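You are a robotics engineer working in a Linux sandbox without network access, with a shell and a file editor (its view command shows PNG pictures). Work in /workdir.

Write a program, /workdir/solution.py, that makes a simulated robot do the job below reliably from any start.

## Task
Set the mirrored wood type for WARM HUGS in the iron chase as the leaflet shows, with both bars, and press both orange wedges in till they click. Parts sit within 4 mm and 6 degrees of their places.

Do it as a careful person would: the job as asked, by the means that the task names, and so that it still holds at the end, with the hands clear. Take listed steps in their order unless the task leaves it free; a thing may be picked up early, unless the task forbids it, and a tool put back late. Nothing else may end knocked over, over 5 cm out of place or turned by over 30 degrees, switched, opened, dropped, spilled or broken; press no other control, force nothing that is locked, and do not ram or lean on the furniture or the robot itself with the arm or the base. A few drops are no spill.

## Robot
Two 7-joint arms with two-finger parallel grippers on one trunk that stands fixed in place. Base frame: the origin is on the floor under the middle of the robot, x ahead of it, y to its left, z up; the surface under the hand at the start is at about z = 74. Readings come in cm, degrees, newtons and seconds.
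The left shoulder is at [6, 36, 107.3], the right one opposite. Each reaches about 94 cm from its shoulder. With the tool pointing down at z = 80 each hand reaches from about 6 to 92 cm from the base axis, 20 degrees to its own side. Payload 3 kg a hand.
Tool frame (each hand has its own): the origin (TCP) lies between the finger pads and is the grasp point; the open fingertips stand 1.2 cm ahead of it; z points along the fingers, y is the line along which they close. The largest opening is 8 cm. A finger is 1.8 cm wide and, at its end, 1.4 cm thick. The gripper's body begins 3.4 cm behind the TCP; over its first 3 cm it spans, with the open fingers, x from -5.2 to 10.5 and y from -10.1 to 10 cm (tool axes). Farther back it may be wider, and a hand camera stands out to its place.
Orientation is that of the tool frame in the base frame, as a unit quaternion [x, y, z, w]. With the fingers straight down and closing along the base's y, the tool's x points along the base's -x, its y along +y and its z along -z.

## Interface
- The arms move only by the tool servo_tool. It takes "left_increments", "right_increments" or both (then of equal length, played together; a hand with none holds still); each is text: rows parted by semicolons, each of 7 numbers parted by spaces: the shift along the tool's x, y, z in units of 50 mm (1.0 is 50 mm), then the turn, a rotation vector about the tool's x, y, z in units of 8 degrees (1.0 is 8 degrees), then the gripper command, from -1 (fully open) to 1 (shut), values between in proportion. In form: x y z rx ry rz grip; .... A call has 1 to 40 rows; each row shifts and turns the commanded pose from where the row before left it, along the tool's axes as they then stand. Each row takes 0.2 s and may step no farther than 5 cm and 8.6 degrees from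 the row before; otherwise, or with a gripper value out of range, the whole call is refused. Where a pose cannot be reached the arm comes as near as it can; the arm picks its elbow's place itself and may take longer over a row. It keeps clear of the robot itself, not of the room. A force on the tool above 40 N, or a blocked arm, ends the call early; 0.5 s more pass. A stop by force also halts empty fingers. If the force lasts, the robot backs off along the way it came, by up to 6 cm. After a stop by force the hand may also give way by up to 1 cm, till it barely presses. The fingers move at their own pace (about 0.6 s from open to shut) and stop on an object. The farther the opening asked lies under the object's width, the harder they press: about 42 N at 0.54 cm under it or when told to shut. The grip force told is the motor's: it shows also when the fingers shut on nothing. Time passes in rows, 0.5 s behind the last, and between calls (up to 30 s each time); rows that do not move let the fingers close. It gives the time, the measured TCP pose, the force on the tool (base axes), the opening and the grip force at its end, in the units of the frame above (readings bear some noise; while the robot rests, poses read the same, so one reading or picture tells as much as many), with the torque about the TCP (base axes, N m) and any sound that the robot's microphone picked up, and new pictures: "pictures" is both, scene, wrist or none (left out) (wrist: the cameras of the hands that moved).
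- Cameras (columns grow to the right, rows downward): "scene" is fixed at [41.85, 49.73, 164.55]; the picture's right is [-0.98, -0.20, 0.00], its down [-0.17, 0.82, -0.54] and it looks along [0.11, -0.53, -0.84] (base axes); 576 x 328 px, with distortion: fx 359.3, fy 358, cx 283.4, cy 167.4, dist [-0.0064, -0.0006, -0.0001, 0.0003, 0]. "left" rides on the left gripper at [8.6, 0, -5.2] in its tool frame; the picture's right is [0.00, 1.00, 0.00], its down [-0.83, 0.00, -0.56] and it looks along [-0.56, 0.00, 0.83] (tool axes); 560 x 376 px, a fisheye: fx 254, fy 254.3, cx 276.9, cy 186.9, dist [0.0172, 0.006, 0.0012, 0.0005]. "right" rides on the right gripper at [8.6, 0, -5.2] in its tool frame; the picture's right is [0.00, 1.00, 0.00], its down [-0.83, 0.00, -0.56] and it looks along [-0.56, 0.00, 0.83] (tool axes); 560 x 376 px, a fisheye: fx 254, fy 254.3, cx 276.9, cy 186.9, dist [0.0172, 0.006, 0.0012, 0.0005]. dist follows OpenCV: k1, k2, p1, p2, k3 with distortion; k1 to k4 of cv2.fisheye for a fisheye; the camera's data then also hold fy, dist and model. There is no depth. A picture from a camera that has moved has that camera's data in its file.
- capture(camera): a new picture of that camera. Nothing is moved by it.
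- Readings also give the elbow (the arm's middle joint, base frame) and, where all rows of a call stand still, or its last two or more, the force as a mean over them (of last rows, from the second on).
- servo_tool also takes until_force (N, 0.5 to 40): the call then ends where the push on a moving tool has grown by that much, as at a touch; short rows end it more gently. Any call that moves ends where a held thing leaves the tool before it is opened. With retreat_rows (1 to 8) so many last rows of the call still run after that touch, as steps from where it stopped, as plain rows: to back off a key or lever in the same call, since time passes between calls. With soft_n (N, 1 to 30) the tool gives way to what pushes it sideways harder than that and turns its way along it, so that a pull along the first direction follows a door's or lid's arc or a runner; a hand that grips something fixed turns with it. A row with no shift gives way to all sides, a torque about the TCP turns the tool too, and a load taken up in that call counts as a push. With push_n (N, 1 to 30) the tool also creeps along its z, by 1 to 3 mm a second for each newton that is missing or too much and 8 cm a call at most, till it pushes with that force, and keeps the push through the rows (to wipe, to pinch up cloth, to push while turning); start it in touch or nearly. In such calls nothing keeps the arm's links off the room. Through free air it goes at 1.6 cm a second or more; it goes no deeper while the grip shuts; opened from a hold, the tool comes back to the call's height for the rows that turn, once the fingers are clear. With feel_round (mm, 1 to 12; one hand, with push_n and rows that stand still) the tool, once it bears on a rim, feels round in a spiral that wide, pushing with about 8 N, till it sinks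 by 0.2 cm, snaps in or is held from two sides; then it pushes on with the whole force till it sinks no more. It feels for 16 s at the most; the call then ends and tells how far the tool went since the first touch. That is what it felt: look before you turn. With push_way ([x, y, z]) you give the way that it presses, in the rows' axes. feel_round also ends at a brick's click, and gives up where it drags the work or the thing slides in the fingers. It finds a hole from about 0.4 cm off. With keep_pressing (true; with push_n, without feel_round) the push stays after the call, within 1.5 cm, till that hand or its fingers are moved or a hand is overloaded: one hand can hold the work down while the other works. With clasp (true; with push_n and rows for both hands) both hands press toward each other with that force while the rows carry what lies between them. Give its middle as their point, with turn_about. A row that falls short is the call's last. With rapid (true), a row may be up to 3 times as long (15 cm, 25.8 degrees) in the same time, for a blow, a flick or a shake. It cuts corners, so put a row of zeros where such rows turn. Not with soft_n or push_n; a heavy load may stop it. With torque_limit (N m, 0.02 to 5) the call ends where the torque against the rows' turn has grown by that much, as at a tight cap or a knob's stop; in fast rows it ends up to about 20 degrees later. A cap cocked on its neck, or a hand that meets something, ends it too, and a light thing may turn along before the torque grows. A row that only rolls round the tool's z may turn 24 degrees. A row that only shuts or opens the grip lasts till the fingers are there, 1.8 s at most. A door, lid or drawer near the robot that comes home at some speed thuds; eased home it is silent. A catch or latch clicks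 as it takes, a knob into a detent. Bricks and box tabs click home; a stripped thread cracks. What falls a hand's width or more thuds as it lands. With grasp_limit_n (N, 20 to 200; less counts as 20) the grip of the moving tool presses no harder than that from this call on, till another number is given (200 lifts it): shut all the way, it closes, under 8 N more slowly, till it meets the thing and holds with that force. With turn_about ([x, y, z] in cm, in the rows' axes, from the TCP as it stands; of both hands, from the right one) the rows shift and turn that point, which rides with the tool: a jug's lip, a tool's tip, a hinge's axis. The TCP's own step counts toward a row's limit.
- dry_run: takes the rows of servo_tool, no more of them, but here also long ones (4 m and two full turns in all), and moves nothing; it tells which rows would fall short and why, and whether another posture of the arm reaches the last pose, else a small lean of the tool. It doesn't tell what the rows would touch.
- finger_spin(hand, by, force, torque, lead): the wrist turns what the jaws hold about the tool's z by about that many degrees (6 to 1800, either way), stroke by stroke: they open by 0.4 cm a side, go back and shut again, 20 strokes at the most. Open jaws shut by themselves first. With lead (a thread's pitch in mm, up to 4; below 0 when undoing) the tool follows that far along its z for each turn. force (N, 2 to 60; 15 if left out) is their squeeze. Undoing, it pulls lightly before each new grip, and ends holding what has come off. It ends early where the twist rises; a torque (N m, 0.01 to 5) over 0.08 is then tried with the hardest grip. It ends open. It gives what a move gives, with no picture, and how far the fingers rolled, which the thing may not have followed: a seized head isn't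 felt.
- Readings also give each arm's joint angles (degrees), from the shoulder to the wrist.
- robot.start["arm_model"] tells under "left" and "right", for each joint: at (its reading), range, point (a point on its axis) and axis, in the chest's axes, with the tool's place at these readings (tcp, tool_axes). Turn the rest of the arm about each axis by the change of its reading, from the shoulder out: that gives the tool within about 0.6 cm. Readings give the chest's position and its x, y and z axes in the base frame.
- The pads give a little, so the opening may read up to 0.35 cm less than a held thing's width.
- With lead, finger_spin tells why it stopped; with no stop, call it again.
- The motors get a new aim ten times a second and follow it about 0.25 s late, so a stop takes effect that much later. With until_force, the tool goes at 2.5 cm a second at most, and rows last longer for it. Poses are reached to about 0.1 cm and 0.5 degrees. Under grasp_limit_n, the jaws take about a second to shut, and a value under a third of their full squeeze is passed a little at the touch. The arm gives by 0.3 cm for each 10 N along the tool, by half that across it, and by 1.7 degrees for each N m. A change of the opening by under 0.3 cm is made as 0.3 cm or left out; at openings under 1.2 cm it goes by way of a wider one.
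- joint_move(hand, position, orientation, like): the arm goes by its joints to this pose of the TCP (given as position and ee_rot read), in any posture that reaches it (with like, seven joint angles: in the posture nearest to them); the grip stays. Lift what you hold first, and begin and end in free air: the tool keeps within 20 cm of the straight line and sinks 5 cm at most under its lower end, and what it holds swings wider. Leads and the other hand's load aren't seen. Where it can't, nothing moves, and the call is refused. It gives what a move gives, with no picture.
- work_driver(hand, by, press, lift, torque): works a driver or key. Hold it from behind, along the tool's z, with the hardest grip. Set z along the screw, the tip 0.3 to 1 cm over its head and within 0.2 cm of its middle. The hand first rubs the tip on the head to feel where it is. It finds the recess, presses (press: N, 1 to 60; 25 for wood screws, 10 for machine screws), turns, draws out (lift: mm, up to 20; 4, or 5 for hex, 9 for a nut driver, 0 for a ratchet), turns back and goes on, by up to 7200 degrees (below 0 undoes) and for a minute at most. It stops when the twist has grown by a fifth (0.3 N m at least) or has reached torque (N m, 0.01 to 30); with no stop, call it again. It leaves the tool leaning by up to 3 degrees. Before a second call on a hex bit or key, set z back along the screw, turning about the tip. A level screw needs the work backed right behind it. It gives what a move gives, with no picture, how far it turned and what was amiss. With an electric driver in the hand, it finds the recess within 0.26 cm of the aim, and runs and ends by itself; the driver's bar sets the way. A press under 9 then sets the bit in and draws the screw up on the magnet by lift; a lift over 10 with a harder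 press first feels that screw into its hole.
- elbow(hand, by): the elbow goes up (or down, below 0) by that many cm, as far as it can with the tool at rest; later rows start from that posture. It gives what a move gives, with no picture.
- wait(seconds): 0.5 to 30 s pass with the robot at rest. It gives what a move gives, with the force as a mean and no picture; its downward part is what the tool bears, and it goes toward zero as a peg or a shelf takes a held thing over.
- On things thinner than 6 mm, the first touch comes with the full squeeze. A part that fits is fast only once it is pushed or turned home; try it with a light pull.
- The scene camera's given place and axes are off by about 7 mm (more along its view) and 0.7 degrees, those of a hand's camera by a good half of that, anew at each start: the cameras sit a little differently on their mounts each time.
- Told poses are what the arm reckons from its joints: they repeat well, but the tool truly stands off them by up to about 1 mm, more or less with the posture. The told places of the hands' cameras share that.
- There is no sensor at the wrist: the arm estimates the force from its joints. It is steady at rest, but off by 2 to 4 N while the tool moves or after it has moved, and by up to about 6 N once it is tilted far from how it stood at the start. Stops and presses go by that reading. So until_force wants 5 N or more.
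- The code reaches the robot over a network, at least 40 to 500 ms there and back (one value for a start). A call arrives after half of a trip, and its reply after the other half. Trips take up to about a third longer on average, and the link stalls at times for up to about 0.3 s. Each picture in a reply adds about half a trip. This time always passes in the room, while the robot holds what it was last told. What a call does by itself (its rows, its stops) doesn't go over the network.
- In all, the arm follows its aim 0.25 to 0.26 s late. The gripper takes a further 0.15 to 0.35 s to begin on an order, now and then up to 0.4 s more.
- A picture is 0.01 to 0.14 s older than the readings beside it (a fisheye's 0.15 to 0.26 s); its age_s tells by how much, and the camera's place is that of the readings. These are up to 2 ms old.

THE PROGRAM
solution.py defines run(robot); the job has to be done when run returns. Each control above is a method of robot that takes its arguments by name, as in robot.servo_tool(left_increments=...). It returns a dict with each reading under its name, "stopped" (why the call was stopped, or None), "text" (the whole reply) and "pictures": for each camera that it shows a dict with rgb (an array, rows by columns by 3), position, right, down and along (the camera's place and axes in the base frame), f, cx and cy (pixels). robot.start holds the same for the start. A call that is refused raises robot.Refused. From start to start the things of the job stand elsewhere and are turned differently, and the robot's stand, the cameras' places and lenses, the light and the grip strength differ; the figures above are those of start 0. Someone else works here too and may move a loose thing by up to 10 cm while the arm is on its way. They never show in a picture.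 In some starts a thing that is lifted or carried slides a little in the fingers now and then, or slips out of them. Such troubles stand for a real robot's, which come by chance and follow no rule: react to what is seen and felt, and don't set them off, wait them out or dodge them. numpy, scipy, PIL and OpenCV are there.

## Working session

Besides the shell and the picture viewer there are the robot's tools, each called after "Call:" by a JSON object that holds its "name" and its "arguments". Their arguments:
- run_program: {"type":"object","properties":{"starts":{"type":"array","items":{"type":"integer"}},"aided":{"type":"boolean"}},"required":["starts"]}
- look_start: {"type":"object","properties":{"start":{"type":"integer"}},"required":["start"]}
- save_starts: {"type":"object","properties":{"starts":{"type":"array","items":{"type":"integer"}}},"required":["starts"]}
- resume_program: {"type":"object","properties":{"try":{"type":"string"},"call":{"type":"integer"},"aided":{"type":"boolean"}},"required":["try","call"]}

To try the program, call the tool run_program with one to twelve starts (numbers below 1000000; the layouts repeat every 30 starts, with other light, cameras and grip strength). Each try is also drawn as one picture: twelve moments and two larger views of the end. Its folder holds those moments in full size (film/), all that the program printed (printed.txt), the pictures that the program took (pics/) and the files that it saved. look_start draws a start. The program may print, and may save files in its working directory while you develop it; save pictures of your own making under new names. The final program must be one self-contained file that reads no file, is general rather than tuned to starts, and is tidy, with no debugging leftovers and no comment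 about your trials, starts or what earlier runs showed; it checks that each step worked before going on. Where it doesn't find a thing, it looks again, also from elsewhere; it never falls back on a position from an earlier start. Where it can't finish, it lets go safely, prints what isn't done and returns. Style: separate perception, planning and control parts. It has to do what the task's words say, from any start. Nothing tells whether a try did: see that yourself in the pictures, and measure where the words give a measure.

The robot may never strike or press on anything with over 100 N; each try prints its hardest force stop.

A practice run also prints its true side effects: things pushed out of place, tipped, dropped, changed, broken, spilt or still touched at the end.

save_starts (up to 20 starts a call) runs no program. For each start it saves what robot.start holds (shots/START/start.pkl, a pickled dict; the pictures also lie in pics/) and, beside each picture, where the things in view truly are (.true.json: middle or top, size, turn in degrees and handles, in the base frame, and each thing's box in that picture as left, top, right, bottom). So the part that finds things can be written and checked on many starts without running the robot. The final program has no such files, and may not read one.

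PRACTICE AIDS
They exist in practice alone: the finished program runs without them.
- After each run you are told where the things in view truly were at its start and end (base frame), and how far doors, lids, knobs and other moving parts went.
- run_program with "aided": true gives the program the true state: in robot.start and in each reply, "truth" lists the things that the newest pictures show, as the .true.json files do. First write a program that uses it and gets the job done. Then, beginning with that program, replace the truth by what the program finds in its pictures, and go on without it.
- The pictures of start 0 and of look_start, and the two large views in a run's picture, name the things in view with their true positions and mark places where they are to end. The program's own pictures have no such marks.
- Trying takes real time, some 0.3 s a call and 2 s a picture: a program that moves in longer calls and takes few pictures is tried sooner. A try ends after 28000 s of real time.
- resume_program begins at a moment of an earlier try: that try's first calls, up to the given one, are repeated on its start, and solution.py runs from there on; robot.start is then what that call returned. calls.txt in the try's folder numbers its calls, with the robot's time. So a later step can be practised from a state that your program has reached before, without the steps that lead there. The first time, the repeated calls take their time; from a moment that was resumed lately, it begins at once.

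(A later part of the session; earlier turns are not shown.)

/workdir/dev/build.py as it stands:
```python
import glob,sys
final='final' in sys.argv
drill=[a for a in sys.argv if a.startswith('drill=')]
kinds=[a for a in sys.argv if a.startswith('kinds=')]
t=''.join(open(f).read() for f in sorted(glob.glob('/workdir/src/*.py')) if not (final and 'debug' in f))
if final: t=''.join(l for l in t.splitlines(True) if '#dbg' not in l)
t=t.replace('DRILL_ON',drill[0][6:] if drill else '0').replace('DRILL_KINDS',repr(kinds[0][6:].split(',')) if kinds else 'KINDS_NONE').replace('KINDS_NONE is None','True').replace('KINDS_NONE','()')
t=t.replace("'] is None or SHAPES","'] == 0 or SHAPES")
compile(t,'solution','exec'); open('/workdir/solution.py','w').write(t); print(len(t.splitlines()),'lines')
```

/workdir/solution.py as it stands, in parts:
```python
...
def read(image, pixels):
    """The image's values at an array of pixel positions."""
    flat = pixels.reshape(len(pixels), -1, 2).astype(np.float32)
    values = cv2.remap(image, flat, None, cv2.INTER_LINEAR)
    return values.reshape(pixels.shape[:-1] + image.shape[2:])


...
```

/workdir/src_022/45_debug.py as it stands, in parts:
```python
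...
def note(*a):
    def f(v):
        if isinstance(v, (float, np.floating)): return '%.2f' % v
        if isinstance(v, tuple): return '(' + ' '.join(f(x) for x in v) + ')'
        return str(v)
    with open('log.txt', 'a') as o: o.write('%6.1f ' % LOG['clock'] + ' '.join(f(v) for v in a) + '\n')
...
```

```bash
cd /workdir && sed -n 1830,2240p solution.py
```

```text
        self.arm = self.arms[reach.side]
        return self.arm

    def route(self, arm, goal):
        return plan_route(self.bench, arm.reach, arm.aim, goal, max(arm.asked, arm.opening), arm.load)

    def travel(self, goal, arm=None):
        arm = arm or self.arm
        way = self.route(arm, goal)
        if not way:
            raise Setback("there is no clear way")
        arm.move(*way, step=3.0 if arm.load else 4.5)

    def reachable(self, reach, goal, *onward):
        arm = self.use(reach)
        way = self.route(arm, goal)
        return bool(way) and arm.can_follow([*way, *onward])

    def park(self, arm=None):
        """Goes up and back from the leaflet before it swings aside."""
        arm = arm or self.arm
        x, y, z = arm.aim.p
        self.travel(Pose((min(x, self.bench.board.pose.p[0] + 5), y, max(z, self.bench.height + 16)), arm.aim.R), arm)
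        if not arm.swing_to_park():
            self.travel(arm.reach.park, arm)

    def look_from(self, reach, pose):
        arm = self.use(reach)
        arm.asked = WIDEST
        if arm.winding > MOST_WINDING:
            self.park()
        self.travel(pose)
        return arm.look()

    # --- Learning the bench ---

    def first_look(self):
        """Finds the board, the chase and the leaflet from high up."""
        views = []
        for places in (((40, 22, 98), (60, 22, 103)), ((36, 16, 106), (54, 16, 108)), ((48, 34, 104),)):
            for arm in self.arms.values():
                arm.move(arm.reach.park)
            for arm in self.arms.values():
                for x, y, z in places:
                    arm.move(Pose((x, y * arm.reach.sign, z), upright(0)))
                    views.append(arm.look())
                arm.move(arm.reach.park)
            self.bench = find_bench(views, TABLE_HEIGHT)
            if self.bench:
                return views
        raise Setback("the board, the chase or the leaflet is not to be seen")

    def calibrate(self, reach, touch):
        """Learns how the camera sits from views of the chase, whose height is felt."""
        bench = self.bench
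        views = [self.look_from(reach, pose) for pose in plan_calibration(bench, reach)]
        if touch:
            bench.chase, _ = calibrate(views, bench.chase, 0.3)
            spot = Pose(bench.chase @ vec(0, 2 * reach.sign, TIP), upright(-90 * reach.sign))
            self.arm.asked = 3.0
            self.travel(spot.shifted(1.5 * Z))
            if not self.arm.feel(spot.shifted(-1.5 * Z), step=0.15, force=6):
                raise Setback("the chase's bed is not to be felt")
            bench.chase = bench.chase.at_height(self.arm.pose.p[2] - TIP - 0.05)
            self.arm.move(spot.shifted(5 * Z))
        chase, support = calibrate(views, bench.chase, 0.01)
        if support < 0.4:
            raise Setback("the views of the chase do not agree")
        bench.chase = chase

    def prepare(self):
        views = self.first_look()
        nearer = sorted(REACHES, key=lambda reach: np.linalg.norm(self.bench.chase.p - reach.shoulder))
        for reach in nearer:
            self.calibrate(reach, touch=reach is nearer[0])
        surveys = sorted(plan_surveys(self.bench), key=lambda survey: survey[0] is nearer[0])
        views += [self.look_from(*survey) for survey in surveys]
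        chase = self.bench.chase
        self.bench = find_bench(views, chase.p[2] - BED - BOARD) or self.bench
        self.bench.chase = chase
        for view in views:
            self.bench.notice(view)

    def search(self, name, near, again):
        for look in plan_search(self.bench, name, near, again):
            if self.reachable(*look):
                self.bench.notice(self.look_from(*look))
            if self.bench.sighting(name):
                return
        raise Setback(f"the {name} is not to be seen")

    def find_chase_again(self):
        """After it has been moved: looks from higher up."""
        arm, bench = self.arm, self.bench
        self.travel(Pose(bench.chase @ vec(-6, 0, 20), upright(0)))
        view = arm.look()
        bench.chase = find_chase([view], bench.board) or bench.chase
        if not bench.track_chase(view):
            raise Setback("the chase is not to be seen")

    def locate(self, name, again):
        """The part's pose as a close view shows it; after a setback, a view from another side."""
        bench, shape = self.bench, SHAPES[name]
        near = bench.chase.p
        for _ in range(4):
            if not bench.sighting(name):
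                self.search(name, near, again)
            pose = bench.sighting(name).guesses[shape][0][1]
            near, pick = pose.p, next(plan_picks(bench, name, pose), None)
            looks = (look for look in plan_looks(bench, shape, pose, pick) if self.reachable(*look))
            choices = list(itertools.islice(looks, 1 + again % 4))
            if not choices:
                raise Setback(f"there is no close view of the {name}")
            earlier = bench.sightings[:]
            view = self.look_from(*choices[-1])
            bench.notice(view, sought=name)
            found = bench.sighting(name)
            if found and found not in earlier:
                score, pose = found.guesses[shape][0]
                if found.detail > CLOSE + (0 if np.linalg.norm(pose.p - near) < 1.5 else 2):
                    return self.look_again(found, view, pick) if bench.may_lean(shape, score, pose) else pose
            else:
                again += 1
        raise Setback(f"the {name} is not to be made out")

    def look_again(self, sighting, view, pick):
        """The part's pose as this view and one from another side show it."""
        shape = SHAPES[sighting.name]
        score, pose = sighting.guesses[shape][0]
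        looks = (look for look in plan_looks(self.bench, shape, pose, pick, view) if self.reachable(*look))
        views = [view] + [self.look_from(*look) for look in itertools.islice(looks, 1)]
        fit_score, pose = triangulate(views, self.bench, shape, pose)
        sighting.shape, sighting.pose = shape, pose
        sighting.guesses[shape].insert(0, (score, pose))
        return pose

    # --- Handling a part ---

    def take(self, name, pick):
        arm = self.use(pick.reach)
        arm.asked = pick.opening
        self.travel(pick.tool.shifted(2.2 * Z))
        if arm.feel(pick.tool, step=0.4) > 0.25:
            raise Setback(f"the fingers met something at the {name}")
        if not arm.clasp(pick.width, 1.5 if pick.purpose == "move" else 0.2):
            raise Setback(f"the fingers missed the {name}")
        self.bench.forget(name)
        self.hold(name, arm.pose.inverse() @ pick.tool @ pick.held)
        arm.move(arm.aim.at_height(self.bench.height + CARRY_HEIGHT), step=1.5)

    def hold(self, name, held):
        self.bench.in_hand, self.held = name, held
        self.arm.load = SHAPES[name].solids_at(held)

    def let_go(self, spare, lying):
        """Opens the fingers and lifts the hand off the part, which is expected to lie so."""
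        arm, name = self.arm, self.bench.in_hand
        self.bench.in_hand = None
        self.bench.expect(name, lying)
        arm.release(spare)
        arm.move(arm.aim.shifted(1.5 * Z), arm.aim.at_height(max(arm.aim.p[2] + 2, lying.p[2] + 5.5)), step=1.0)

    def check_hold(self, view):
        """Measures how the part sits between the fingers; false if that is not to be made out."""
        name = self.bench.in_hand
        score, held = measure_held(view, SHAPES[name], self.held)
        made_out = score > LEAST_SCORE[SHAPES[name].kind] - 0.05
        if made_out:
            self.hold(name, held)
            view.load = SHAPES[name].solids_at(view.tool @ held)
        return made_out

    def put_down(self, purpose="move"):
        """Leaves the held part on a free spot of the board."""
        arm, name = self.arm, self.bench.in_hand
        self.check_hold(arm.look())
        stops = itertools.chain.from_iterable(
            itertools.islice(plan_stopovers(self.bench, arm.reach, name, self.held, arm.aim, purpose, fussy), 8)
            for fussy in (True, False))
        goal, lying = next((stop for stop in stops if self.reachable(arm.reach, stop[0])), (None, None))
        if goal is None:
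            raise Setback(f"there is no room for the {name}")
        self.travel(goal.shifted(2.5 * Z))
        arm.feel(goal.shifted(-0.05 * Z), step=0.25, force=6)
        self.let_go(0.8, lying)

    def drag(self, name, pose):
        """Presses lightly on a part that cannot be taken and pulls it out."""
        drags = itertools.islice(plan_drags(self.bench, name, pose), 8)
        reach, tool, shift = next((drag for drag in drags if self.reachable(*drag[:2])), (None,) * 3)
        if reach is None:
            raise Setback(f"there is no way to take the {name}")
        arm = self.use(reach)
        arm.asked = 0.0
        self.travel(tool.shifted(1.5 * Z))
        if not arm.feel(tool.shifted(-0.7 * Z), step=0.15, force=6):
            raise Setback(f"the fingers missed the {name}")
        arm.push(arm.aim.shifted(-0.2 * Z), step=0.1)
        arm.push(arm.aim.shifted(shift), step=0.2)
        self.bench.expect(name, pose.shifted(shift))
        arm.move(arm.aim.shifted(4 * Z), step=1.0)

    def roll_over(self):
        """A bar that lies on its side is passed to the other hand, which holds it upright."""
        giver, name = self.arm, self.bench.in_hand
        taker = next(arm for arm in self.arms.values() if arm is not giver)
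        self.travel(plan_handover(self.bench, giver.reach, taker.reach, self.held)[0])
        self.check_hold(giver.look())
        _, taking, held = plan_handover(self.bench, giver.reach, taker.reach, self.held)
        ready = taking @ Pose((2, 0, -5))
        try:
            taker.asked = BAR[1] + 2.4
            taker.move(ready.shifted(15 * taker.reach.sign * Y), ready)
            taker.move(taking @ Pose((0, 0, -2.5)), step=1.5)
            if taker.feel(taking, step=0.4) > 0.25 or not taker.clasp(BAR[1], 0.25):
                raise Setback(f"the other hand missed the {name}")
            giver.release(2.0)
            self.arm, giver, taker = taker, taker, giver
            self.hold(name, held)
        finally:
            taker.release(2.0)
            clear = taker.aim @ Pose((0, 0, -5))
            taker.move(clear, clear.shifted(15 * taker.reach.sign * Y), step=3.0)
            self.park(taker)
        self.travel(Pose(giver.aim.p - 5 * Z, upright(-90 * giver.reach.sign)))
        self.put_down()

    def set_in_chase(self):
        arm, bench, name = self.arm, self.bench, self.bench.in_hand
        for _ in range(3):
            above = next(plan_settings(bench, arm.reach, name, self.held))[0][1]
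            square = bench.chase.R @ PLACES[name].R @ setting_axes(arm.reach, name).T
            self.travel(Pose(above.p, square).at_height(bench.height + CARRY_HEIGHT))
            view = arm.look()
            if not self.check_hold(view) or not sits_well(arm.reach, name, self.held):
                raise Setback(f"the {name} sits badly in the fingers")
            if not bench.track_chase(view):
                self.find_chase_again()
            elif any(map(self.bring_home, plan_settings(bench, arm.reach, name, self.held))):
                pose = arm.pose @ self.held
                self.let_go(0.5, pose)
                return self.slide_home(name, pose) if name in BARS else self.check_setting(name)
        raise Setback(f"the {name} does not go in")

    def bring_home(self, legs):
        """False if the part lands on something on its way down; it is then lifted off again."""
        arm, above = self.arm, legs[0][1]
        arm.move(above, step=1.0)
        for kind, goal in legs[1:]:
            if kind == "push":
                arm.push(goal, step=0.1)
            elif arm.feel(goal, step=0.25) > 0.3:
                arm.move(arm.aim.at_height(above.p[2]), step=0.5)
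                return False
        if legs[-1][0] == "push":
            arm.push(Pose(arm.pose.p - self.bench.chase.R @ vec(0.05, 0.06, 0), arm.aim.R), step=0.1)
        return True

    def slide_home(self, name, pose):
        arm, clear = self.arm, self.bench.chase.p[2] + 5
        arm.asked = 0.0
        for start, stop in plan_strokes(self.bench, arm.reach, name, pose):
            arm.move(start.at_height(arm.aim.p[2]), start.at_height(clear - 0.5), step=3.0)
            if arm.feel(start, step=0.4) > 0.25:
                raise Setback(f"the fingers met something beside the {name}")
            arm.push(stop, step=0.1)
            away = stop.shifted(0.5 * unit(start.p - stop.p))
            arm.move(away, away.at_height(clear), step=0.5)
        self.check_setting(name)

    def check_setting(self, name):
        """Looks whether the part just let go lies at its place."""
        arm, bench, shape = self.arm, self.bench, SHAPES[name]
        place = bench.chase @ PLACES[name]
        arm.asked = WIDEST
        arm.move(Pose(place.p + 9 * Z + X, upright(0)) if name in BARS else arm.aim.at_height(place.p[2] + 6.5))
        view = arm.look()
        bench.track_chase(view)
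        score, pose = measure(view, bench, shape, bench.chase @ PLACES[name])
        if score < LEAST_SCORE[shape.kind] + 0.1 or not bench.seat(name, pose):
            raise Setback(f"the {name} is not at its place yet")

    def advance(self, name, again):
        """Takes the part one step on: into the chase, or to where and how it can be set from."""
        pose = self.locate(name, again)
        if self.bench.seat(name, pose):
            return None
        if self.bench.needs_sliding(name, pose) and again % 4 < 3:
            return self.slide_home(name, pose)
        for pick in itertools.islice(plan_picks(self.bench, name, pose), 12):
            home = self.bench.chase @ PLACES[name] @ pick.held.inverse()
            onward = [pose.shifted(5 * Z) for pose in (pick.tool, home)] + [home] if pick.purpose == "set" else []
            if self.reachable(pick.reach, pick.tool, *onward):
                break
        else:
            return self.drag(name, pose)
        if pick.purpose == "move":
            self.bench.awkward.append((name, pose))
        self.take(name, pick)
        if pick.purpose == "set":
            self.set_in_chase()
        elif pick.purpose == "roll":
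            self.roll_over()
        else:
            self.put_down(pick.purpose)

    def recover(self):
        """Gets the hand empty and clear."""
        arm, bench, name = self.arm, self.bench, self.bench.in_hand
        if name and arm.opening > arm.asked + 0.3:
            arm.held_width = arm.opening
            try:
                return self.put_down()
            except Setback:
                if arm.opening > arm.asked + 0.3:
                    arm.held_width = None
                    arm.feel(arm.aim.at_height(bench.height + TIP + 0.3), step=0.4, force=6)
        if bench.in_hand:
            pose = arm.pose @ self.held
            self.let_go(1.0, SHAPES[name].resting(pose.p, SHAPES[name].levelled(pose.R), bench.ground(pose.p)))
        else:
            arm.release(0.6)
            arm.move(arm.aim.at_height(max(arm.aim.p[2], bench.height + TRAVEL_HEIGHT)), step=1.5)

    def set_parts(self, names, tries):
        """Sets the parts in this order."""
        setbacks = 0
        while name := next((name for name in names if name not in self.bench.form), None):
            tries[name] += 1
            if tries[name] > TRIES_PER_PART:
                raise Setback(f"the {name} could not be set")
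            try:
                self.advance(name, setbacks)
                setbacks = 0
            except Setback as setback:
                print(f"{name}: {setback}")
                setbacks += 1
                self.recover()

    def inspect(self):
        """Looks over the type from above; a block that is not at its place counts as loose again."""
        bench = self.bench
        reach = min(REACHES, key=lambda reach: np.linalg.norm(bench.chase.p - reach.shoulder))
        view = self.look_from(reach, Pose(bench.chase @ vec(3, 0, 12), upright(0)))
        bench.track_chase(view)
        for name in [name for name in bench.form if name in BLOCKS]:
            expected = bench.chase @ bench.form.pop(name)
            score, pose = measure(view, bench, SHAPES[name], expected)
            if score < LEAST_SCORE[SHAPES[name].kind] or not bench.seat(name, pose):
                bench.expect(name, pose)

    def press(self, name):
        """Presses the wedge with the shut fingers, a little harder each time; true if it clicks."""
        bench = self.bench
        head = Pose(bench.chase @ (bench.form[name].p + (WEDGE.size[2] / 2 + TIP) * Z - 0.1 * X),
                    bench.chase.R @ upright(0))
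        arm = self.use(min(REACHES, key=lambda reach: reach.strain(head) + 2 * (reach is not self.arm.reach)))
        arm.asked = 0.0
        self.travel(head.shifted(1.5 * Z))
        arm.move(head.shifted(0.4 * Z), step=0.5)
        rest, heard = arm.force[2], self.sounds.count("snap")
        while (self.sounds.count("snap") == heard and arm.force[2] - rest < HARDEST_PRESS
               and arm.aim.p[2] > head.p[2] - 1.6):
            arm.push(arm.aim.shifted(-0.08 * Z), step=0.1)
        arm.push(head.shifted(0.3 * Z), step=0.04)
        arm.move(head.shifted(4 * Z), step=1.0)
        return self.sounds.count("snap") > heard

    def clicked(self):
        return self.sounds.count("snap") - self.sounds.count("pop")

    def complete(self, names, tries):
        while not all(name in self.bench.form for name in names):
            self.set_parts(names, tries)
            self.inspect()

    def work(self):
        self.prepare()
        tries = dict.fromkeys(PLACES, 0)
        self.complete(list(PLACES)[:-len(WEDGES)], tries)
        for _ in range(3):
            self.complete(list(PLACES), tries)
            silent = [name for name in WEDGES if self.clicked() < len(WEDGES) and not self.press(name)]
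            if self.clicked() >= len(WEDGES):
                break
            for name in silent:
                self.bench.expect(name, self.bench.chase @ self.bench.form[name])
        self.inspect()

    def undone(self):
        form = self.bench.form if self.bench else {}
        jobs = [f"the {name} is not set" for name in PLACES if name not in form]
        return jobs + ["the wedges have not both clicked"] * (self.clicked() < len(WEDGES))

    def finish(self):
        if self.bench and self.arm:
            self.recover()
            self.park()


def run(robot):
    job = Job(robot)
    for step in (job.work, job.finish):
        try:
            step()
        except (Setback, robot.Refused) as trouble:
            print("Stopped:", trouble)
    print("Not done: " + "; ".join(job.undone()) if job.undone() else "The form is set and locked.")
```

```bash
cd /workdir && cat > dev/lint.py <<'E'
import ast,re,collections
src=open('/workdir/solution.py').read()
tree=ast.parse(src)
words=collections.Counter(re.findall(r'[A-Za-z_]\w*',src))
for n in ast.walk(tree):
    if isinstance(n,(ast.FunctionDef,ast.ClassDef)) and words[n.name]<2: print('unused def',n.name)
for n in tree.body:
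    if isinstance(n,ast.Assign):
        for t in ast.walk(n.targets[0]):
            if isinstance(t,ast.Name) and words[t.id]<2: print('unused global',t.id)
    if isinstance(n,(ast.Import,ast.ImportFrom)):
        for a in n.names:
            if words[a.asname or a.name]<2: print('unused import',a.name)
for f in ast.walk(tree):
    if isinstance(f,ast.FunctionDef):
        st={x.id for x in ast.walk(f) if isinstance(x,ast.Name) and isinstance(x.ctx,ast.Store)}
        ld={x.id for x in ast.walk(f) if isinstance(x,ast.Name) and isinstance(x.ctx,ast.Load)}
        args={a.arg for a in f.args.args}-{'self'}
        for v in (st|args)-ld-{'_'}: print('unused local',f.name,v)
attrs=collections.Counter(x.attr for x in ast.walk(tree) if isinstance(x,ast.Attribute) and isinstance(x.ctx,ast.Load))
for x in ast.walk(tree):
    if isinstance(x,ast.Attribute) and isinstance(x.ctx,ast.Store) and not attrs[x.attr]: print('unused attr',x.attr)
for k in ('truth','DRILL','note(','open(','dbg','imwrite','pickle','time.'):
    if k in src: print('has',k,[i+1 for i,l in enumerate(src.splitlines()) if k in l])
print('longest',max(map(len,src.splitlines())), sum(len(l)>125 for l in src.splitlines()))
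E
python dev/lint.py; grep -n "dbg" src/*.py | head -40
```

```text
unused def run
unused def __matmul__
unused def __call__
unused local moving_picks bench
unused local look_again fit_score
longest 124 0
src/33_bench.py:164:        note("chase", chase.p - self.chase.p, heading(chase.R[:, 0]), support)  #dbg
src/50_control.py:41:            log_reply(self, reply, part, options)  #dbg
src/50_control.py:72:            note("REFUSED", sys.exc_info()[1])  #dbg
src/50_control.py:75:        log_reply(self, reply, [park], {'until_force': 'UNWIND'})  #dbg
src/50_control.py:108:        log_view(self, picture, reply)  #dbg
src/50_control.py:115:        note("dry", self.side, way[-1].p, reply["text"][:160]) if "fall short" in reply["text"] else None  #dbg
src/60_job.py:6:TRIES_PER_PART = 18 if DRILL['on'] else TRIES_PER_PART  #dbg
src/60_job.py:89:        note("calibrated", reach.side, chase.p, support, self.arm.camera.mount.p, turn_vector(self.arm.camera.mount.R))  #dbg
src/60_job.py:106:        log_bench(self)  #dbg
src/60_job.py:142:            log_sighting(name, found)  #dbg
src/60_job.py:158:        note("TWO", sighting.name, fit_score, pose.p, versus(sighting.name, pose))  #dbg
src/60_job.py:193:        log_hold(self, name, score, held)  #dbg
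src/60_job.py:220:        note("DRAG", name, reach.side, tool.p, shift)  #dbg
src/60_job.py:262:            drill(self, name)  #dbg
src/60_job.py:309:        log_setting(bench, name, score, pose)  #dbg
src/60_job.py:327:        note("PICK", name, pick.reach.side, pick.purpose, pick.tool.p, lean_and_yaw(pick.tool.R), pick.cost)  #dbg
src/60_job.py:368:                note("SETBACK", name, setback)  #dbg
src/60_job.py:381:            log_setting(bench, name, score, pose)  #dbg
src/60_job.py:398:        note("PRESSED", name, arm.force, arm.pose.p - head.p, self.sounds)  #dbg
```

```bash
cd /workdir && sed -i 's/fit_score, pose = triangulate(/_, pose = triangulate(/; s/note("TWO", sighting.name, fit_score, /note("TWO", sighting.name, _, /' src/60_job.py && python dev/build.py final && python dev/lint.py && cp solution.py solution_023_final.py
```

```text
2237 lines
unused def run
unused def __matmul__
unused def __call__
unused local moving_picks bench
longest 124 0
```

Call:
{"name": "run_program", "arguments": {"starts": [84,85,86,87,88,89,90,91,92,93,94,95]}}

```text
start 84: the program ran to its end; ended at 836 s after 537 calls; force stops 0; side effects: none; picture: runs/023_start84/film.png
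truly, at the start (base frame, cm): letter w block middle [62.2, -20.7, 75.8], turned -34.0 degrees; letter a block middle [57.8, 41.1, 75.8], turned 21.0 degrees; letter r block middle [55.5, -26.3, 75.8], turned 101.0 degrees; letter m block middle [43.0, 32.3, 75.8], turned 106.0 degrees; heart block middle [53.6, 35.6, 75.8], turned -57.0 degrees; brown reglet bar middle [33.8, 12.8, 75.4], turned 98.0 degrees; fir block middle [35.1, -2.8, 75.8], turned -93.0 degrees; letter h block middle [36.6, 39.4, 75.8], turned 110.0 degrees; letter u block middle [55.4, -9.2, 75.8], turned -135.0 degrees; letter g block middle [61.1, 30.9, 75.8], turned -65.0 degrees; letter s block middle [61.0, 5.3, 75.8], turned -173.0 degrees; snowflake block middle [29.0, 6.9, 75.8], turned -172.0 degrees; blue foot stick middle [41.2, -27.4, 75.4], turned -28.0 degrees; orange quoin wedge middle [47.9, 43.1, 75.3], turned 64.0 degrees; orange quoin wedge middle [34.9, -14.8, 75.3], turned -65.0 degrees; letterpress leaflet middle [77.3, 10.1, 87.3], turned -84.0 degrees
truly, at the end (base frame, cm): letter w block middle [54.1, 2.4, 76.2], turned -90.0 degrees; letter a block middle [54.1, 5.9, 76.2], turned -90.0 degrees; letter r block middle [54.1, 8.7, 76.2], turned -90.0 degrees; letter m block middle [54.1, 11.8, 76.2], turned -90.0 degrees; heart block middle [54.1, 14.7, 76.2], turned -90.0 degrees; brown reglet bar middle [51.7, 8.1, 75.8], turned 90.0 degrees; fir block middle [49.3, 1.4, 76.2], turned -90.0 degrees; letter h block middle [49.3, 3.9, 76.2], turned -90.0 degrees; letter u block middle [49.3, 6.6, 76.2], turned -90.0 degrees; letter g block middle [49.3, 9.2, 76.2], turned -90.0 degrees; letter s block middle [49.3, 11.6, 76.2], turned -90.0 degrees; snowflake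 block middle [49.3, 14.2, 76.2], turned -90.0 degrees; blue foot stick middle [46.9, 8.0, 75.8], turned -90.0 degrees; orange quoin wedge middle [45.5, 12.2, 76.0], turned 90.0 degrees; orange quoin wedge middle [45.5, 3.8, 76.0], turned 90.0 degrees; green project board middle [45.8, 8.0, 74.3], turned -90.0 degrees
The form is set and locked.

start 85: the program ran to its end; ended at 1115 s after 671 calls; force stops 0; side effects: none; picture: runs/023_start85/film.png
truly, at the start (base frame, cm): letter w block middle [72.2, -27.1, 75.8], turned -163.0 degrees; letter a block middle [66.7, 35.8, 75.8], turned 65.0 degrees; letter r block middle [40.5, -17.5, 75.8], turned 50.0 degrees; letter m block middle [55.2, 37.8, 75.8], turned 19.0 degrees; heart block middle [66.2, 22.0, 75.8], turned 97.0 degrees; brown reglet bar middle [36.3, 22.3, 74.6], turned 84.0 degrees; fir block middle [60.4, -11.8, 75.8], turned -154.0 degrees; letter h block middle [52.0, 17.4, 75.8], turned 41.0 degrees; letter u block middle [71.1, -11.2, 75.8], turned 61.0 degrees; letter g block middle [68.7, 26.1, 75.8], turned -85.0 degrees; letter s block middle [65.3, -17.7, 75.8], turned 86.0 degrees; snowflake block middle [48.7, 37.0, 75.8], turned 130.0 degrees; blue foot stick middle [42.5, 8.8, 75.4], turned 91.0 degrees; orange quoin wedge middle [45.2, 30.1, 75.3], turned -169.0 degrees; orange quoin wedge middle [49.4, -13.1, 75.3], turned -73.0 degrees; iron chase middle [60.3, 3.0, 75.4], turned -90.0 degrees
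truly, at the end (base frame, cm): letter w block middle [64.3, -2.7, 76.2], turned -90.0 degrees; letter a block middle [64.3, 0.9, 76.2], turned -90.0 degrees; letter r block middle [64.3, 3.7, 76.2], turned -90.0 degrees; letter m block middle [64.3, 6.8, 76.2], turned -90.0 degrees; heart block middle [64.3, 9.7, 76.2], turned -90.0 degrees; brown reglet bar middle [61.9, 3.0, 75.8], turned 90.0 degrees; fir block middle [59.5, -3.8, 76.2], turned -90.0 degrees; letter h block middle [59.5, -1.2, 76.2], turned -90.0 degrees; letter u block middle [59.5, 1.5, 76.2], turned -90.0 degrees; letter g block middle [59.5, 4.1, 76.2], turned -90.0 degrees; letter s block middle [59.5, 6.5, 76.2], turned -90.0 degrees; snowflake block middle [59.5, 9.2, 76.2], turned -90.0 degrees; blue foot stick middle [57.1, 3.0, 75.8], turned 90.0 degrees; orange quoin wedge middle [55.6, 7.2, 76.0], turned 89.0 degrees; orange quoin wedge middle [55.6, -1.2, 76.0], turned 91.0 degrees
reglet: the reglet is not at its place yet
The form is set and locked.

start 86: the program ran to its end; ended at 851 s after 518 calls; force stops 0; side effects: none; picture: runs/023_start86/film.png
truly, at the start (base frame, cm): letter w block middle [71.1, -10.5, 75.8], turned -63.0 degrees; letter a block middle [71.2, 31.9, 75.8], turned 86.0 degrees; letter r block middle [46.7, -36.0, 75.8], turned 87.0 degrees; letter m block middle [41.2, 26.8, 75.8], turned 108.0 degrees; heart block middle [66.3, 13.0, 75.8], turned -98.0 degrees; brown reglet bar middle [55.5, 24.2, 75.4], turned -31.0 degrees; fir block middle [56.5, -34.5, 75.8], turned 9.0 degrees; letter h block middle [40.8, 16.5, 75.8], turned -85.0 degrees; letter u block middle [65.4, -30.1, 75.8], turned 104.0 degrees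; letter g block middle [84.1, 26.6, 75.2], turned -67.0 degrees; letter s block middle [70.1, -35.1, 75.8], turned -80.0 degrees; snowflake block middle [41.2, 5.3, 75.8], turned 105.0 degrees; blue foot stick middle [44.2, -10.8, 75.4], turned 6.0 degrees; orange quoin wedge middle [46.6, -5.0, 75.3], turned -71.0 degrees; orange quoin wedge middle [42.8, -17.4, 75.3], turned 147.0 degrees; iron chase middle [60.3, -2.0, 75.4], turned -90.0 degrees
truly, at the end (base frame, cm): letter w block middle [64.2, -7.5, 76.2], turned -90.0 degrees; letter a block middle [64.2, -4.0, 76.2], turned -90.0 degrees; letter r block middle [64.2, -1.2, 76.2], turned -90.0 degrees; letter m block middle [64.2, 1.9, 76.2], turned -90.0 degrees; heart block middle [64.2, 4.8, 76.2], turned -90.0 degrees; brown reglet bar middle [61.8, -1.9, 75.8], turned -90.0 degrees; fir block middle [59.4, -8.6, 76.2], turned -90.0 degrees; letter h block middle [59.4, -6.0, 76.2], turned -90.0 degrees; letter u block middle [59.4, -3.3, 76.2], turned -90.0 degrees; letter g block middle [59.4, -0.7, 76.2], turned -90.0 degrees; letter s block middle [59.4, 1.7, 76.2], turned -90.0 degrees; snowflake block middle [59.4, 4.3, 76.2], turned -90.0 degrees; blue foot stick middle [57.0, -2.0, 75.8], turned 90.0 degrees; orange quoin wedge middle [55.5, 2.3, 76.0], turned 89.0 degrees; orange quoin wedge middle [55.5, -6.1, 76.0], turned 90.0 degrees
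The form is set and locked.

start 87: the program ran to its end; ended at 981 s after 518 calls; force stops 0; side effects: none; picture: runs/023_start87/film.png
truly, at the start (base frame, cm): letter w block middle [72.6, -25.5, 75.8], turned -175.0 degrees; letter a block middle [78.6, 33.1, 75.7], turned 110.0 degrees; letter r block middle [64.8, -13.0, 75.8], turned -150.0 degrees; letter m block middle [42.4, 13.8, 75.6], turned -72.0 degrees; heart block middle [74.6, 22.5, 75.8], turned -28.0 degrees; brown reglet bar middle [49.9, 22.1, 75.4], turned 14.0 degrees; fir block middle [49.6, 0.9, 75.8], turned 9.0 degrees; letter h block middle [61.6, 39.9, 75.8], turned -62.0 degrees; letter u block middle [75.8, 12.1, 75.8], turned -149.0 degrees; letter g block middle [72.7, 32.0, 75.8], turned 97.0 degrees; letter s block middle [71.1, -14.2, 75.8], turned 15.0 degrees; snowflake block middle [50.9, 33.5, 75.8], turned 12.0 degrees; blue foot stick middle [54.0, -9.9, 75.4], turned 121.0 degrees; orange quoin wedge middle [54.9, 39.1, 75.3], turned 54.0 degrees; orange quoin wedge middle [58.8, -22.5, 75.3], turned -137.0 degrees; iron chase middle [65.3, 8.0, 75.4], turned -90.0 degrees
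truly, at the end (base frame, cm): letter w block middle [69.2, 2.4, 76.2], turned -90.0 degrees; letter a block middle [69.2, 6.0, 76.2], turned -90.0 degrees; letter r block middle [69.2, 8.8, 76.2], turned -90.0 degrees; letter m block middle [69.2, 11.9, 76.2], turned -90.0 degrees; heart block middle [69.2, 14.8, 76.2], turned -90.0 degrees; brown reglet bar middle [66.8, 8.1, 75.8], turned 90.0 degrees; fir block middle [64.3, 1.4, 76.2], turned -90.0 degrees; letter h block middle [64.3, 3.9, 76.2], turned -90.0 degrees; letter u block middle [64.3, 6.6, 76.2], turned -90.0 degrees; letter g block middle [64.4, 9.2, 76.2], turned -90.0 degrees; letter s block middle [64.3, 11.6, 76.2], turned -90.0 degrees; snowflake block middle [64.3, 14.3, 76.2], turned -90.0 degrees; blue foot stick middle [61.9, 8.0, 75.8], turned 90.0 degrees; orange quoin wedge middle [60.5, 12.3, 76.0], turned 90.0 degrees; orange quoin wedge middle [60.5, 3.9, 76.0], turned 90.0 degrees
heart: stopped in row 5 (left hand): the held thing left the tool; the commanded pose is now the measured one
right wedge: stopped in row 4 (right hand): the held thing left the tool; the commanded pose is now the measured one
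The form is set and locked.

start 88: the program ran to its end; ended at 821 s after 512 calls; force stops 0; side effects: none; picture: runs/023_start88/film.png
truly, at the start (base frame, cm): letter w block middle [79.9, -32.0, 75.5], turned -4.0 degrees; letter a block middle [71.7, 24.1, 75.8], turned 50.0 degrees; letter r block middle [47.0, -9.7, 75.8], turned 179.0 degrees; letter m block middle [58.3, 29.2, 75.8], turned -136.0 degrees; heart block middle [76.4, 9.1, 75.8], turned -15.0 degrees; brown reglet bar middle [55.1, -23.2, 75.4], turned -103.0 degrees; fir block middle [51.1, 6.0, 75.8], turned 161.0 degrees; letter h block middle [46.4, 25.1, 75.8], turned 91.0 degrees; letter u block middle [73.7, -18.9, 75.8], turned 14.0 degrees; letter g block middle [90.4, 23.2, 75.2], turned -162.0 degrees; letter s block middle [74.7, -33.2, 75.8], turned -149.0 degrees; snowflake block middle [64.7, -16.8, 75.8], turned 14.0 degrees; blue foot stick middle [44.3, 6.1, 75.4], turned 83.0 degrees; orange quoin wedge middle [59.2, 15.2, 75.3], turned -146.0 degrees; orange quoin wedge middle [55.2, -5.5, 75.3], turned 82.0 degrees; iron chase middle [65.3, -2.0, 75.4], turned -90.0 degrees
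truly, at the end (base frame, cm): letter w block middle [69.1, -7.6, 76.2], turned -90.0 degrees; letter a block middle [69.1, -4.0, 76.2], turned -90.0 degrees; letter r block middle [69.1, -1.2, 76.2], turned -90.0 degrees; letter m block middle [69.1, 1.9, 76.2], turned -90.0 degrees; heart block middle [69.1, 4.8, 76.2], turned -90.0 degrees; brown reglet bar middle [66.7, -2.0, 75.8], turned -90.0 degrees; fir block middle [64.3, -8.7, 76.2], turned -90.0 degrees; letter h block middle [64.3, -6.1, 76.2], turned -90.0 degrees; letter u block middle [64.3, -3.4, 76.2], turned -90.0 degrees; letter g block middle [64.3, -0.8, 76.2], turned -90.0 degrees; letter s block middle [64.3, 1.6, 76.2], turned -90.0 degrees; snowflake block middle [64.3, 4.3, 76.2], turned -90.0 degrees; blue foot stick middle [61.9, -1.9, 75.8], turned 90.0 degrees; orange quoin wedge middle [60.5, 2.3, 76.0], turned 90.0 degrees; orange quoin wedge middle [60.5, -6.1, 76.0], turned 90.0 degrees
A: stopped in row 3 (left hand): the held thing left the tool; the commanded pose is now the measured one
The form is set and locked.

start 89: the program ran to its end; ended at 833 s after 514 calls; force stops 0; side effects: none; picture: runs/023_start89/film.png
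truly, at the start (base frame, cm): letter w block middle [77.5, -27.5, 75.8], turned -34.0 degrees; letter a block middle [83.2, 22.6, 75.2], turned 143.0 degrees; letter r block middle [46.3, -3.1, 75.8], turned -79.0 degrees; letter m block middle [65.4, 21.8, 75.8], turned 11.0 degrees; heart block middle [70.6, 30.3, 75.8], turned -169.0 degrees; brown reglet bar middle [50.8, 9.5, 75.4], turned -88.0 degrees; fir block middle [63.8, -16.8, 75.8], turned 2.0 degrees; letter h block middle [53.7, 32.0, 75.8], turned 35.0 degrees; letter u block middle [75.1, -8.7, 75.8], turned -7.0 degrees; letter g block middle [74.3, 20.4, 75.8], turned -64.0 degrees; letter s block middle [71.8, -21.7, 75.8], turned 121.0 degrees; snowflake block middle [42.2, 9.8, 75.5], turned 79.0 degrees; blue foot stick middle [55.9, -36.0, 75.4], turned 7.0 degrees; orange quoin wedge middle [57.8, 19.8, 75.3], turned 62.0 degrees; orange quoin wedge middle [44.8, 2.9, 75.3], turned -42.0 degrees; iron chase middle [65.3, -2.0, 75.4], turned -90.0 degrees
truly, at the end (base frame, cm): letter w block middle [69.1, -7.5, 76.2], turned -90.0 degrees; letter a block middle [69.1, -4.0, 76.2], turned -90.0 degrees; letter r block middle [69.1, -1.2, 76.2], turned -90.0 degrees; letter m block middle [69.1, 1.9, 76.2], turned -90.0 degrees; heart block middle [69.1, 4.8, 76.2], turned -90.0 degrees; brown reglet bar middle [66.7, -2.0, 75.8], turned -90.0 degrees; fir block middle [64.3, -8.6, 76.2], turned -90.0 degrees; letter h block middle [64.3, -6.1, 76.2], turned -90.0 degrees; letter u block middle [64.3, -3.4, 76.2], turned -90.0 degrees; letter g block middle [64.3, -0.8, 76.2], turned -90.0 degrees; letter s block middle [64.3, 1.6, 76.2], turned -90.0 degrees; snowflake block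 middle [64.3, 4.3, 76.2], turned -90.0 degrees; blue foot stick middle [61.9, -2.0, 75.8], turned 90.0 degrees; orange quoin wedge middle [60.5, 2.3, 76.0], turned 90.0 degrees; orange quoin wedge middle [60.5, -6.1, 76.0], turned 90.0 degrees
The form is set and locked.

start 90: the program ran to its end; ended at 931 s after 527 calls; force stops 0; side effects: none; picture: runs/023_start90/film.png
truly, at the start (base frame, cm): letter w block middle [66.3, -24.0, 75.8], turned -86.0 degrees; letter a block middle [60.9, 17.8, 75.8], turned 177.0 degrees; letter r block middle [40.1, -25.6, 75.8], turned -43.0 degrees; letter m block middle [43.2, 0.2, 75.8], turned 117.0 degrees; heart block middle [71.1, 19.5, 75.8], turned 174.0 degrees; brown reglet bar middle [39.2, 12.5, 75.4], turned 105.0 degrees; fir block middle [53.4, -29.4, 75.8], turned -111.0 degrees; letter h block middle [52.0, 11.1, 75.8], turned 145.0 degrees; letter u block middle [70.3, -13.7, 75.8], turned 5.0 degrees; letter g block middle [74.6, 28.6, 75.5], turned 21.0 degrees; letter s block middle [78.8, -29.4, 75.2], turned -173.0 degrees; snowflake block middle [48.7, -14.6, 75.8], turned 88.0 degrees; blue foot stick middle [65.4, -36.4, 75.4], turned 173.0 degrees; orange quoin wedge middle [45.6, 27.5, 75.3], turned -119.0 degrees; orange quoin wedge middle [40.8, -5.5, 75.3], turned -151.0 degrees; green project board middle [55.8, -2.0, 74.3], turned -90.0 degrees
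truly, at the end (base frame, cm): letter w block middle [64.2, -7.5, 76.2], turned -90.0 degrees; letter a block middle [64.2, -4.0, 76.2], turned -90.0 degrees; letter r block middle [64.2, -1.2, 76.2], turned -90.0 degrees; letter m block middle [64.2, 1.9, 76.2], turned -90.0 degrees; heart block middle [64.3, 4.8, 76.2], turned -90.0 degrees; brown reglet bar middle [61.8, -1.8, 75.8], turned 90.0 degrees; fir block middle [59.4, -8.5, 76.2], turned -90.0 degrees; letter h block middle [59.4, -6.0, 76.2], turned -90.0 degrees; letter u block middle [59.4, -3.3, 76.2], turned -90.0 degrees; letter g block middle [59.4, -0.7, 76.2], turned -90.0 degrees; letter s block middle [59.4, 1.7, 76.2], turned -90.0 degrees; snowflake block middle [59.4, 4.3, 76.2], turned -90.0 degrees; blue foot stick middle [57.0, -1.9, 75.8], turned -90.0 degrees; orange quoin wedge middle [55.6, 2.3, 76.0], turned 90.0 degrees; orange quoin wedge middle [55.6, -6.1, 76.0], turned 90.0 degrees
The form is set and locked.

start 91: the program ran to its end; ended at 818 s after 520 calls; force stops 0; side effects: none; picture: runs/023_start91/film.png
truly, at the start (base frame, cm): letter w block middle [74.0, -19.3, 75.6], turned -96.0 degrees; letter a block middle [74.7, 41.8, 75.5], turned -128.0 degrees; letter r block middle [42.8, -3.2, 75.8], turned -155.0 degrees; letter m block middle [43.0, 10.0, 75.8], turned 28.0 degrees; heart block middle [71.8, 17.7, 75.8], turned -21.0 degrees; brown reglet bar middle [40.6, 33.2, 75.4], turned 69.0 degrees; fir block middle [69.8, -28.8, 75.6], turned 151.0 degrees; letter h block middle [50.0, 43.1, 75.8], turned 90.0 degrees; letter u block middle [66.3, -9.9, 75.8], turned 49.0 degrees; letter g block middle [70.7, 30.6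, 75.8], turned -21.0 degrees; letter s block middle [68.7, -23.0, 75.8], turned -172.0 degrees; snowflake block middle [59.1, 43.2, 75.8], turned -118.0 degrees; blue foot stick middle [54.1, -26.6, 75.4], turned -129.0 degrees; orange quoin wedge middle [50.3, 7.3, 75.3], turned -55.0 degrees; orange quoin wedge middle [36.5, -9.2, 74.7], turned 104.0 degrees; iron chase middle [60.3, 8.0, 75.4], turned -90.0 degrees
truly, at the end (base frame, cm): letter w block middle [64.2, 2.4, 76.2], turned -90.0 degrees; letter a block middle [64.2, 5.9, 76.2], turned -90.0 degrees; letter r block middle [64.2, 8.7, 76.2], turned -90.0 degrees; letter m block middle [64.2, 11.8, 76.2], turned -90.0 degrees; heart block middle [64.2, 14.7, 76.2], turned -90.0 degrees; brown reglet bar middle [61.8, 8.0, 75.8], turned 90.0 degrees; fir block middle [59.4, 1.4, 76.2], turned -90.0 degrees; letter h block middle [59.4, 3.9, 76.2], turned -90.0 degrees; letter u block middle [59.4, 6.6, 76.2], turned -90.0 degrees; letter g block middle [59.4, 9.2, 76.2], turned -90.0 degrees; letter s block middle [59.4, 11.6, 76.2], turned -90.0 degrees; snowflake block middle [59.3, 14.2, 76.2], turned -90.0 degrees; blue foot stick middle [57.0, 8.0, 75.8], turned -90.0 degrees; orange quoin wedge middle [55.5, 3.8, 76.0], turned 89.0 degrees; orange quoin wedge middle [55.5, 12.2, 76.0], turned 91.0 degrees
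right wedge: stopped in row 4 (left hand): the held thing left the tool; the commanded pose is now the measured one
The form is set and locked.

start 92: the program ran to its end; ended at 833 s after 551 calls; force stops 0; side effects: none; picture: runs/023_start92/film.png
truly, at the start (base frame, cm): letter w block middle [76.3, -12.5, 75.8], turned -98.0 degrees; letter a block middle [75.6, 40.2, 75.8], turned -161.0 degrees; letter r block middle [55.4, -6.4, 75.8], turned 153.0 degrees; letter m block middle [56.7, 41.9, 75.8], turned 62.0 degrees; heart block middle [76.1, 25.6, 75.8], turned 102.0 degrees; brown reglet bar middle [57.2, 22.4, 75.4], turned 168.0 degrees; fir block middle [65.2, -26.8, 75.8], turned 7.0 degrees; letter h block middle [49.7, 33.0, 75.8], turned -151.0 degrees; letter u block middle [73.7, -4.8, 75.8], turned 127.0 degrees; letter g block middle [76.7, 12.9, 75.8], turned 15.0 degrees; letter s block middle [66.4, -19.5, 75.8], turned 109.0 degrees; snowflake block middle [43.9, 8.6, 75.8], turned -126.0 degrees; blue foot stick middle [40.9, -3.3, 74.6], turned 81.0 degrees; orange quoin wedge middle [44.4, 20.1, 75.3], turned -178.0 degrees; orange quoin wedge middle [50.5, 7.3, 75.3], turned 131.0 degrees; green project board middle [60.8, 8.0, 74.3], turned -90.0 degrees
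truly, at the end (base frame, cm): letter w block middle [69.2, 2.4, 76.2], turned -90.0 degrees; letter a block middle [69.2, 5.9, 76.2], turned -90.0 degrees; letter r block middle [69.2, 8.7, 76.2], turned -90.0 degrees; letter m block middle [69.2, 11.8, 76.2], turned -90.0 degrees; heart block middle [69.2, 14.7, 76.2], turned -90.0 degrees; brown reglet bar middle [66.8, 8.0, 75.8], turned 90.0 degrees; fir block middle [64.4, 1.4, 76.2], turned -90.0 degrees; letter h block middle [64.4, 3.9, 76.2], turned -90.0 degrees; letter u block middle [64.4, 6.6, 76.2], turned -90.0 degrees; letter g block middle [64.4, 9.2, 76.2], turned -90.0 degrees; letter s block middle [64.4, 11.6, 76.2], turned -90.0 degrees; snowflake block middle [64.4, 14.2, 76.2], turned -90.0 degrees; blue foot stick middle [62.0, 8.1, 75.8], turned 90.0 degrees; orange quoin wedge middle [60.5, 12.2, 76.0], turned 90.0 degrees; orange quoin wedge middle [60.5, 3.8, 76.0], turned 89.0 degrees
foot stick: stopped in row 9 (left hand): the held thing left the tool; the commanded pose is now the measured one
The form is set and locked.

start 93: the program ran to its end; ended at 875 s after 559 calls; force stops 0; side effects: none; picture: runs/023_start93/film.png
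truly, at the start (base frame, cm): letter w block middle [72.5, -15.6, 75.8], turned 43.0 degrees; letter a block middle [82.0, 32.8, 75.2], turned 140.0 degrees; letter r block middle [47.8, -22.3, 75.8], turned 110.0 degrees; letter m block middle [54.6, 37.8, 75.8], turned 73.0 degrees; heart block middle [68.3, 36.6, 75.8], turned -71.0 degrees; brown reglet bar middle [50.5, 25.9, 75.4], turned -131.0 degrees; fir block middle [64.9, -31.7, 75.8], turned -175.0 degrees; letter h block middle [78.2, 38.6, 75.8], turned 103.0 degrees; letter u block middle [76.7, 15.7, 75.8], turned -91.0 degrees; letter g block middle [71.5, 20.3, 75.8], turned 109.0 degrees; letter s block middle [76.7, -22.0, 75.8], turned 174.0 degrees; snowflake block middle [44.9, 16.0, 75.8], turned -121.0 degrees; blue foot stick middle [47.7, -6.4, 75.4], turned -107.0 degrees; orange quoin wedge middle [59.8, 37.1, 75.3], turned -131.0 degrees; orange quoin wedge middle [64.9, -23.7, 75.3], turned -124.0 degrees; iron chase middle [65.3, 3.0, 75.4], turned -90.0 degrees
truly, at the end (base frame, cm): letter w block middle [69.3, -2.6, 76.2], turned -90.0 degrees; letter a block middle [69.3, 0.9, 76.2], turned -90.0 degrees; letter r block middle [69.3, 3.7, 76.2], turned -90.0 degrees; letter m block middle [69.3, 6.8, 76.2], turned -90.0 degrees; heart block middle [69.3, 9.7, 76.2], turned -90.0 degrees; brown reglet bar middle [66.9, 3.0, 75.8], turned -90.0 degrees; fir block middle [64.5, -3.7, 76.2], turned -90.0 degrees; letter h block middle [64.5, -1.2, 76.2], turned -90.0 degrees; letter u block middle [64.5, 1.5, 76.2], turned -90.0 degrees; letter g block middle [64.5, 4.1, 76.2], turned -90.0 degrees; letter s block middle [64.5, 6.5, 76.2], turned -90.0 degrees; snowflake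 block middle [64.5, 9.2, 76.2], turned -90.0 degrees; blue foot stick middle [62.1, 3.0, 75.8], turned -90.0 degrees; orange quoin wedge middle [60.6, 7.2, 76.0], turned 91.0 degrees; orange quoin wedge middle [60.7, -1.2, 76.0], turned 91.0 degrees
The form is set and locked.

start 94: the program ran to its end; ended at 1044 s after 587 calls; force stops 0; side effects: none; picture: runs/023_start94/film.png
truly, at the start (base frame, cm): letter w block middle [74.6, -29.0, 75.6], turned 139.0 degrees; letter a block middle [76.2, 31.5, 75.2], turned 100.0 degrees; letter r block middle [60.1, -20.5, 75.8], turned 88.0 degrees; letter m block middle [49.5, 35.3, 75.8], turned 26.0 degrees; heart block middle [71.9, 14.9, 75.8], turned -22.0 degrees; brown reglet bar middle [43.4, 14.9, 75.4], turned -170.0 degrees; fir block middle [51.3, -27.2, 75.8], turned 146.0 degrees; letter h block middle [64.3, 39.6, 75.7], turned -17.0 degrees; letter u block middle [70.0, -12.5, 75.8], turned -174.0 degrees; letter g block middle [64.5, 28.6, 75.8], turned 114.0 degrees; letter s block middle [62.1, -27.2, 75.8], turned -37.0 degrees; snowflake block middle [42.0, 24.5, 75.8], turned 147.0 degrees; blue foot stick middle [41.4, -19.1, 75.4], turned -101.0 degrees; orange quoin wedge middle [45.6, 10.5, 75.3], turned -165.0 degrees; orange quoin wedge middle [56.4, -29.3, 75.3], turned -25.0 degrees; green project board middle [55.8, 3.0, 74.3], turned -90.0 degrees
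truly, at the end (base frame, cm): letter w block middle [64.2, -2.6, 76.2], turned -90.0 degrees; letter a block middle [64.2, 0.9, 76.2], turned -90.0 degrees; letter r block middle [64.2, 3.8, 76.2], turned -90.0 degrees; letter m block middle [64.2, 6.9, 76.2], turned -90.0 degrees; heart block middle [64.2, 9.8, 76.2], turned -90.0 degrees; brown reglet bar middle [61.8, 3.1, 75.8], turned -90.0 degrees; fir block middle [59.4, -3.6, 76.2], turned -90.0 degrees; letter h block middle [59.4, -1.1, 76.2], turned -90.0 degrees; letter u block middle [59.4, 1.6, 76.2], turned -90.0 degrees; letter g block middle [59.4, 4.2, 76.2], turned -90.0 degrees; letter s block middle [59.4, 6.6, 76.2], turned -90.0 degrees; snowflake block middle [59.4, 9.2, 76.2], turned -90.0 degrees; blue foot stick middle [57.0, 3.0, 75.8], turned -90.0 degrees; orange quoin wedge middle [55.5, -1.2, 76.0], turned 90.0 degrees; orange quoin wedge middle [55.5, 7.2, 76.0], turned 91.0 degrees
M: stopped in row 3 (left hand): the held thing left the tool; the commanded pose is now the measured one
foot stick: stopped in row 3 (right hand): the held thing left the tool; the commanded pose is now the measured one
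The form is set and locked.

start 95: the program ran to its end; ended at 948 s after 534 calls; force stops 0; side effects: none; picture: runs/023_start95/film.png
truly, at the start (base frame, cm): letter w block middle [88.8, -28.7, 75.2], turned 172.0 degrees; letter a block middle [77.9, 27.1, 75.8], turned -52.0 degrees; letter r block middle [55.8, -15.2, 75.8], turned -87.0 degrees; letter m block middle [63.0, 13.4, 75.8], turned -99.0 degrees; heart block middle [69.9, 17.9, 75.8], turned -54.0 degrees; brown reglet bar middle [45.9, 26.2, 75.4], turned 106.0 degrees; fir block middle [50.6, -26.6, 75.8], turned -16.0 degrees; letter h block middle [65.7, 29.0, 75.8], turned -32.0 degrees; letter u block middle [67.3, -26.0, 75.8], turned 17.0 degrees; letter g block middle [76.4, 19.3, 75.8], turned 88.0 degrees; letter s block middle [75.5, -5.1, 75.8], turned -119.0 degrees; snowflake block middle [58.5, 35.0, 75.6], turned 148.0 degrees; blue foot stick middle [47.6, 4.3, 75.4], turned 129.0 degrees; orange quoin wedge middle [56.1, 19.3, 75.3], turned -104.0 degrees; orange quoin wedge middle [57.0, -23.1, 75.3], turned 100.0 degrees; green project board middle [60.8, -2.0, 74.3], turned -90.0 degrees
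truly, at the end (base frame, cm): letter w block middle [69.2, -7.5, 76.2], turned -90.0 degrees; letter a block middle [69.2, -4.0, 76.2], turned -90.0 degrees; letter r block middle [69.2, -1.2, 76.2], turned -90.0 degrees; letter m block middle [69.2, 1.9, 76.2], turned -90.0 degrees; heart block middle [69.2, 4.8, 76.2], turned -90.0 degrees; brown reglet bar middle [66.8, -1.9, 75.8], turned 90.0 degrees; fir block middle [64.4, -8.7, 76.2], turned -90.0 degrees; letter h block middle [64.4, -6.1, 76.2], turned -90.0 degrees; letter u block middle [64.4, -3.4, 76.2], turned -90.0 degrees; letter g block middle [64.4, -0.8, 76.2], turned -90.0 degrees; letter s block middle [64.4, 1.6, 76.2], turned -90.0 degrees; snowflake block middle [64.4, 4.3, 76.2], turned -90.0 degrees; blue foot stick middle [62.0, -1.9, 75.8], turned 90.0 degrees; orange quoin wedge middle [60.6, 2.3, 76.0], turned 90.0 degrees; orange quoin wedge middle [60.5, -6.1, 76.0], turned 90.0 degrees
The form is set and locked.
```

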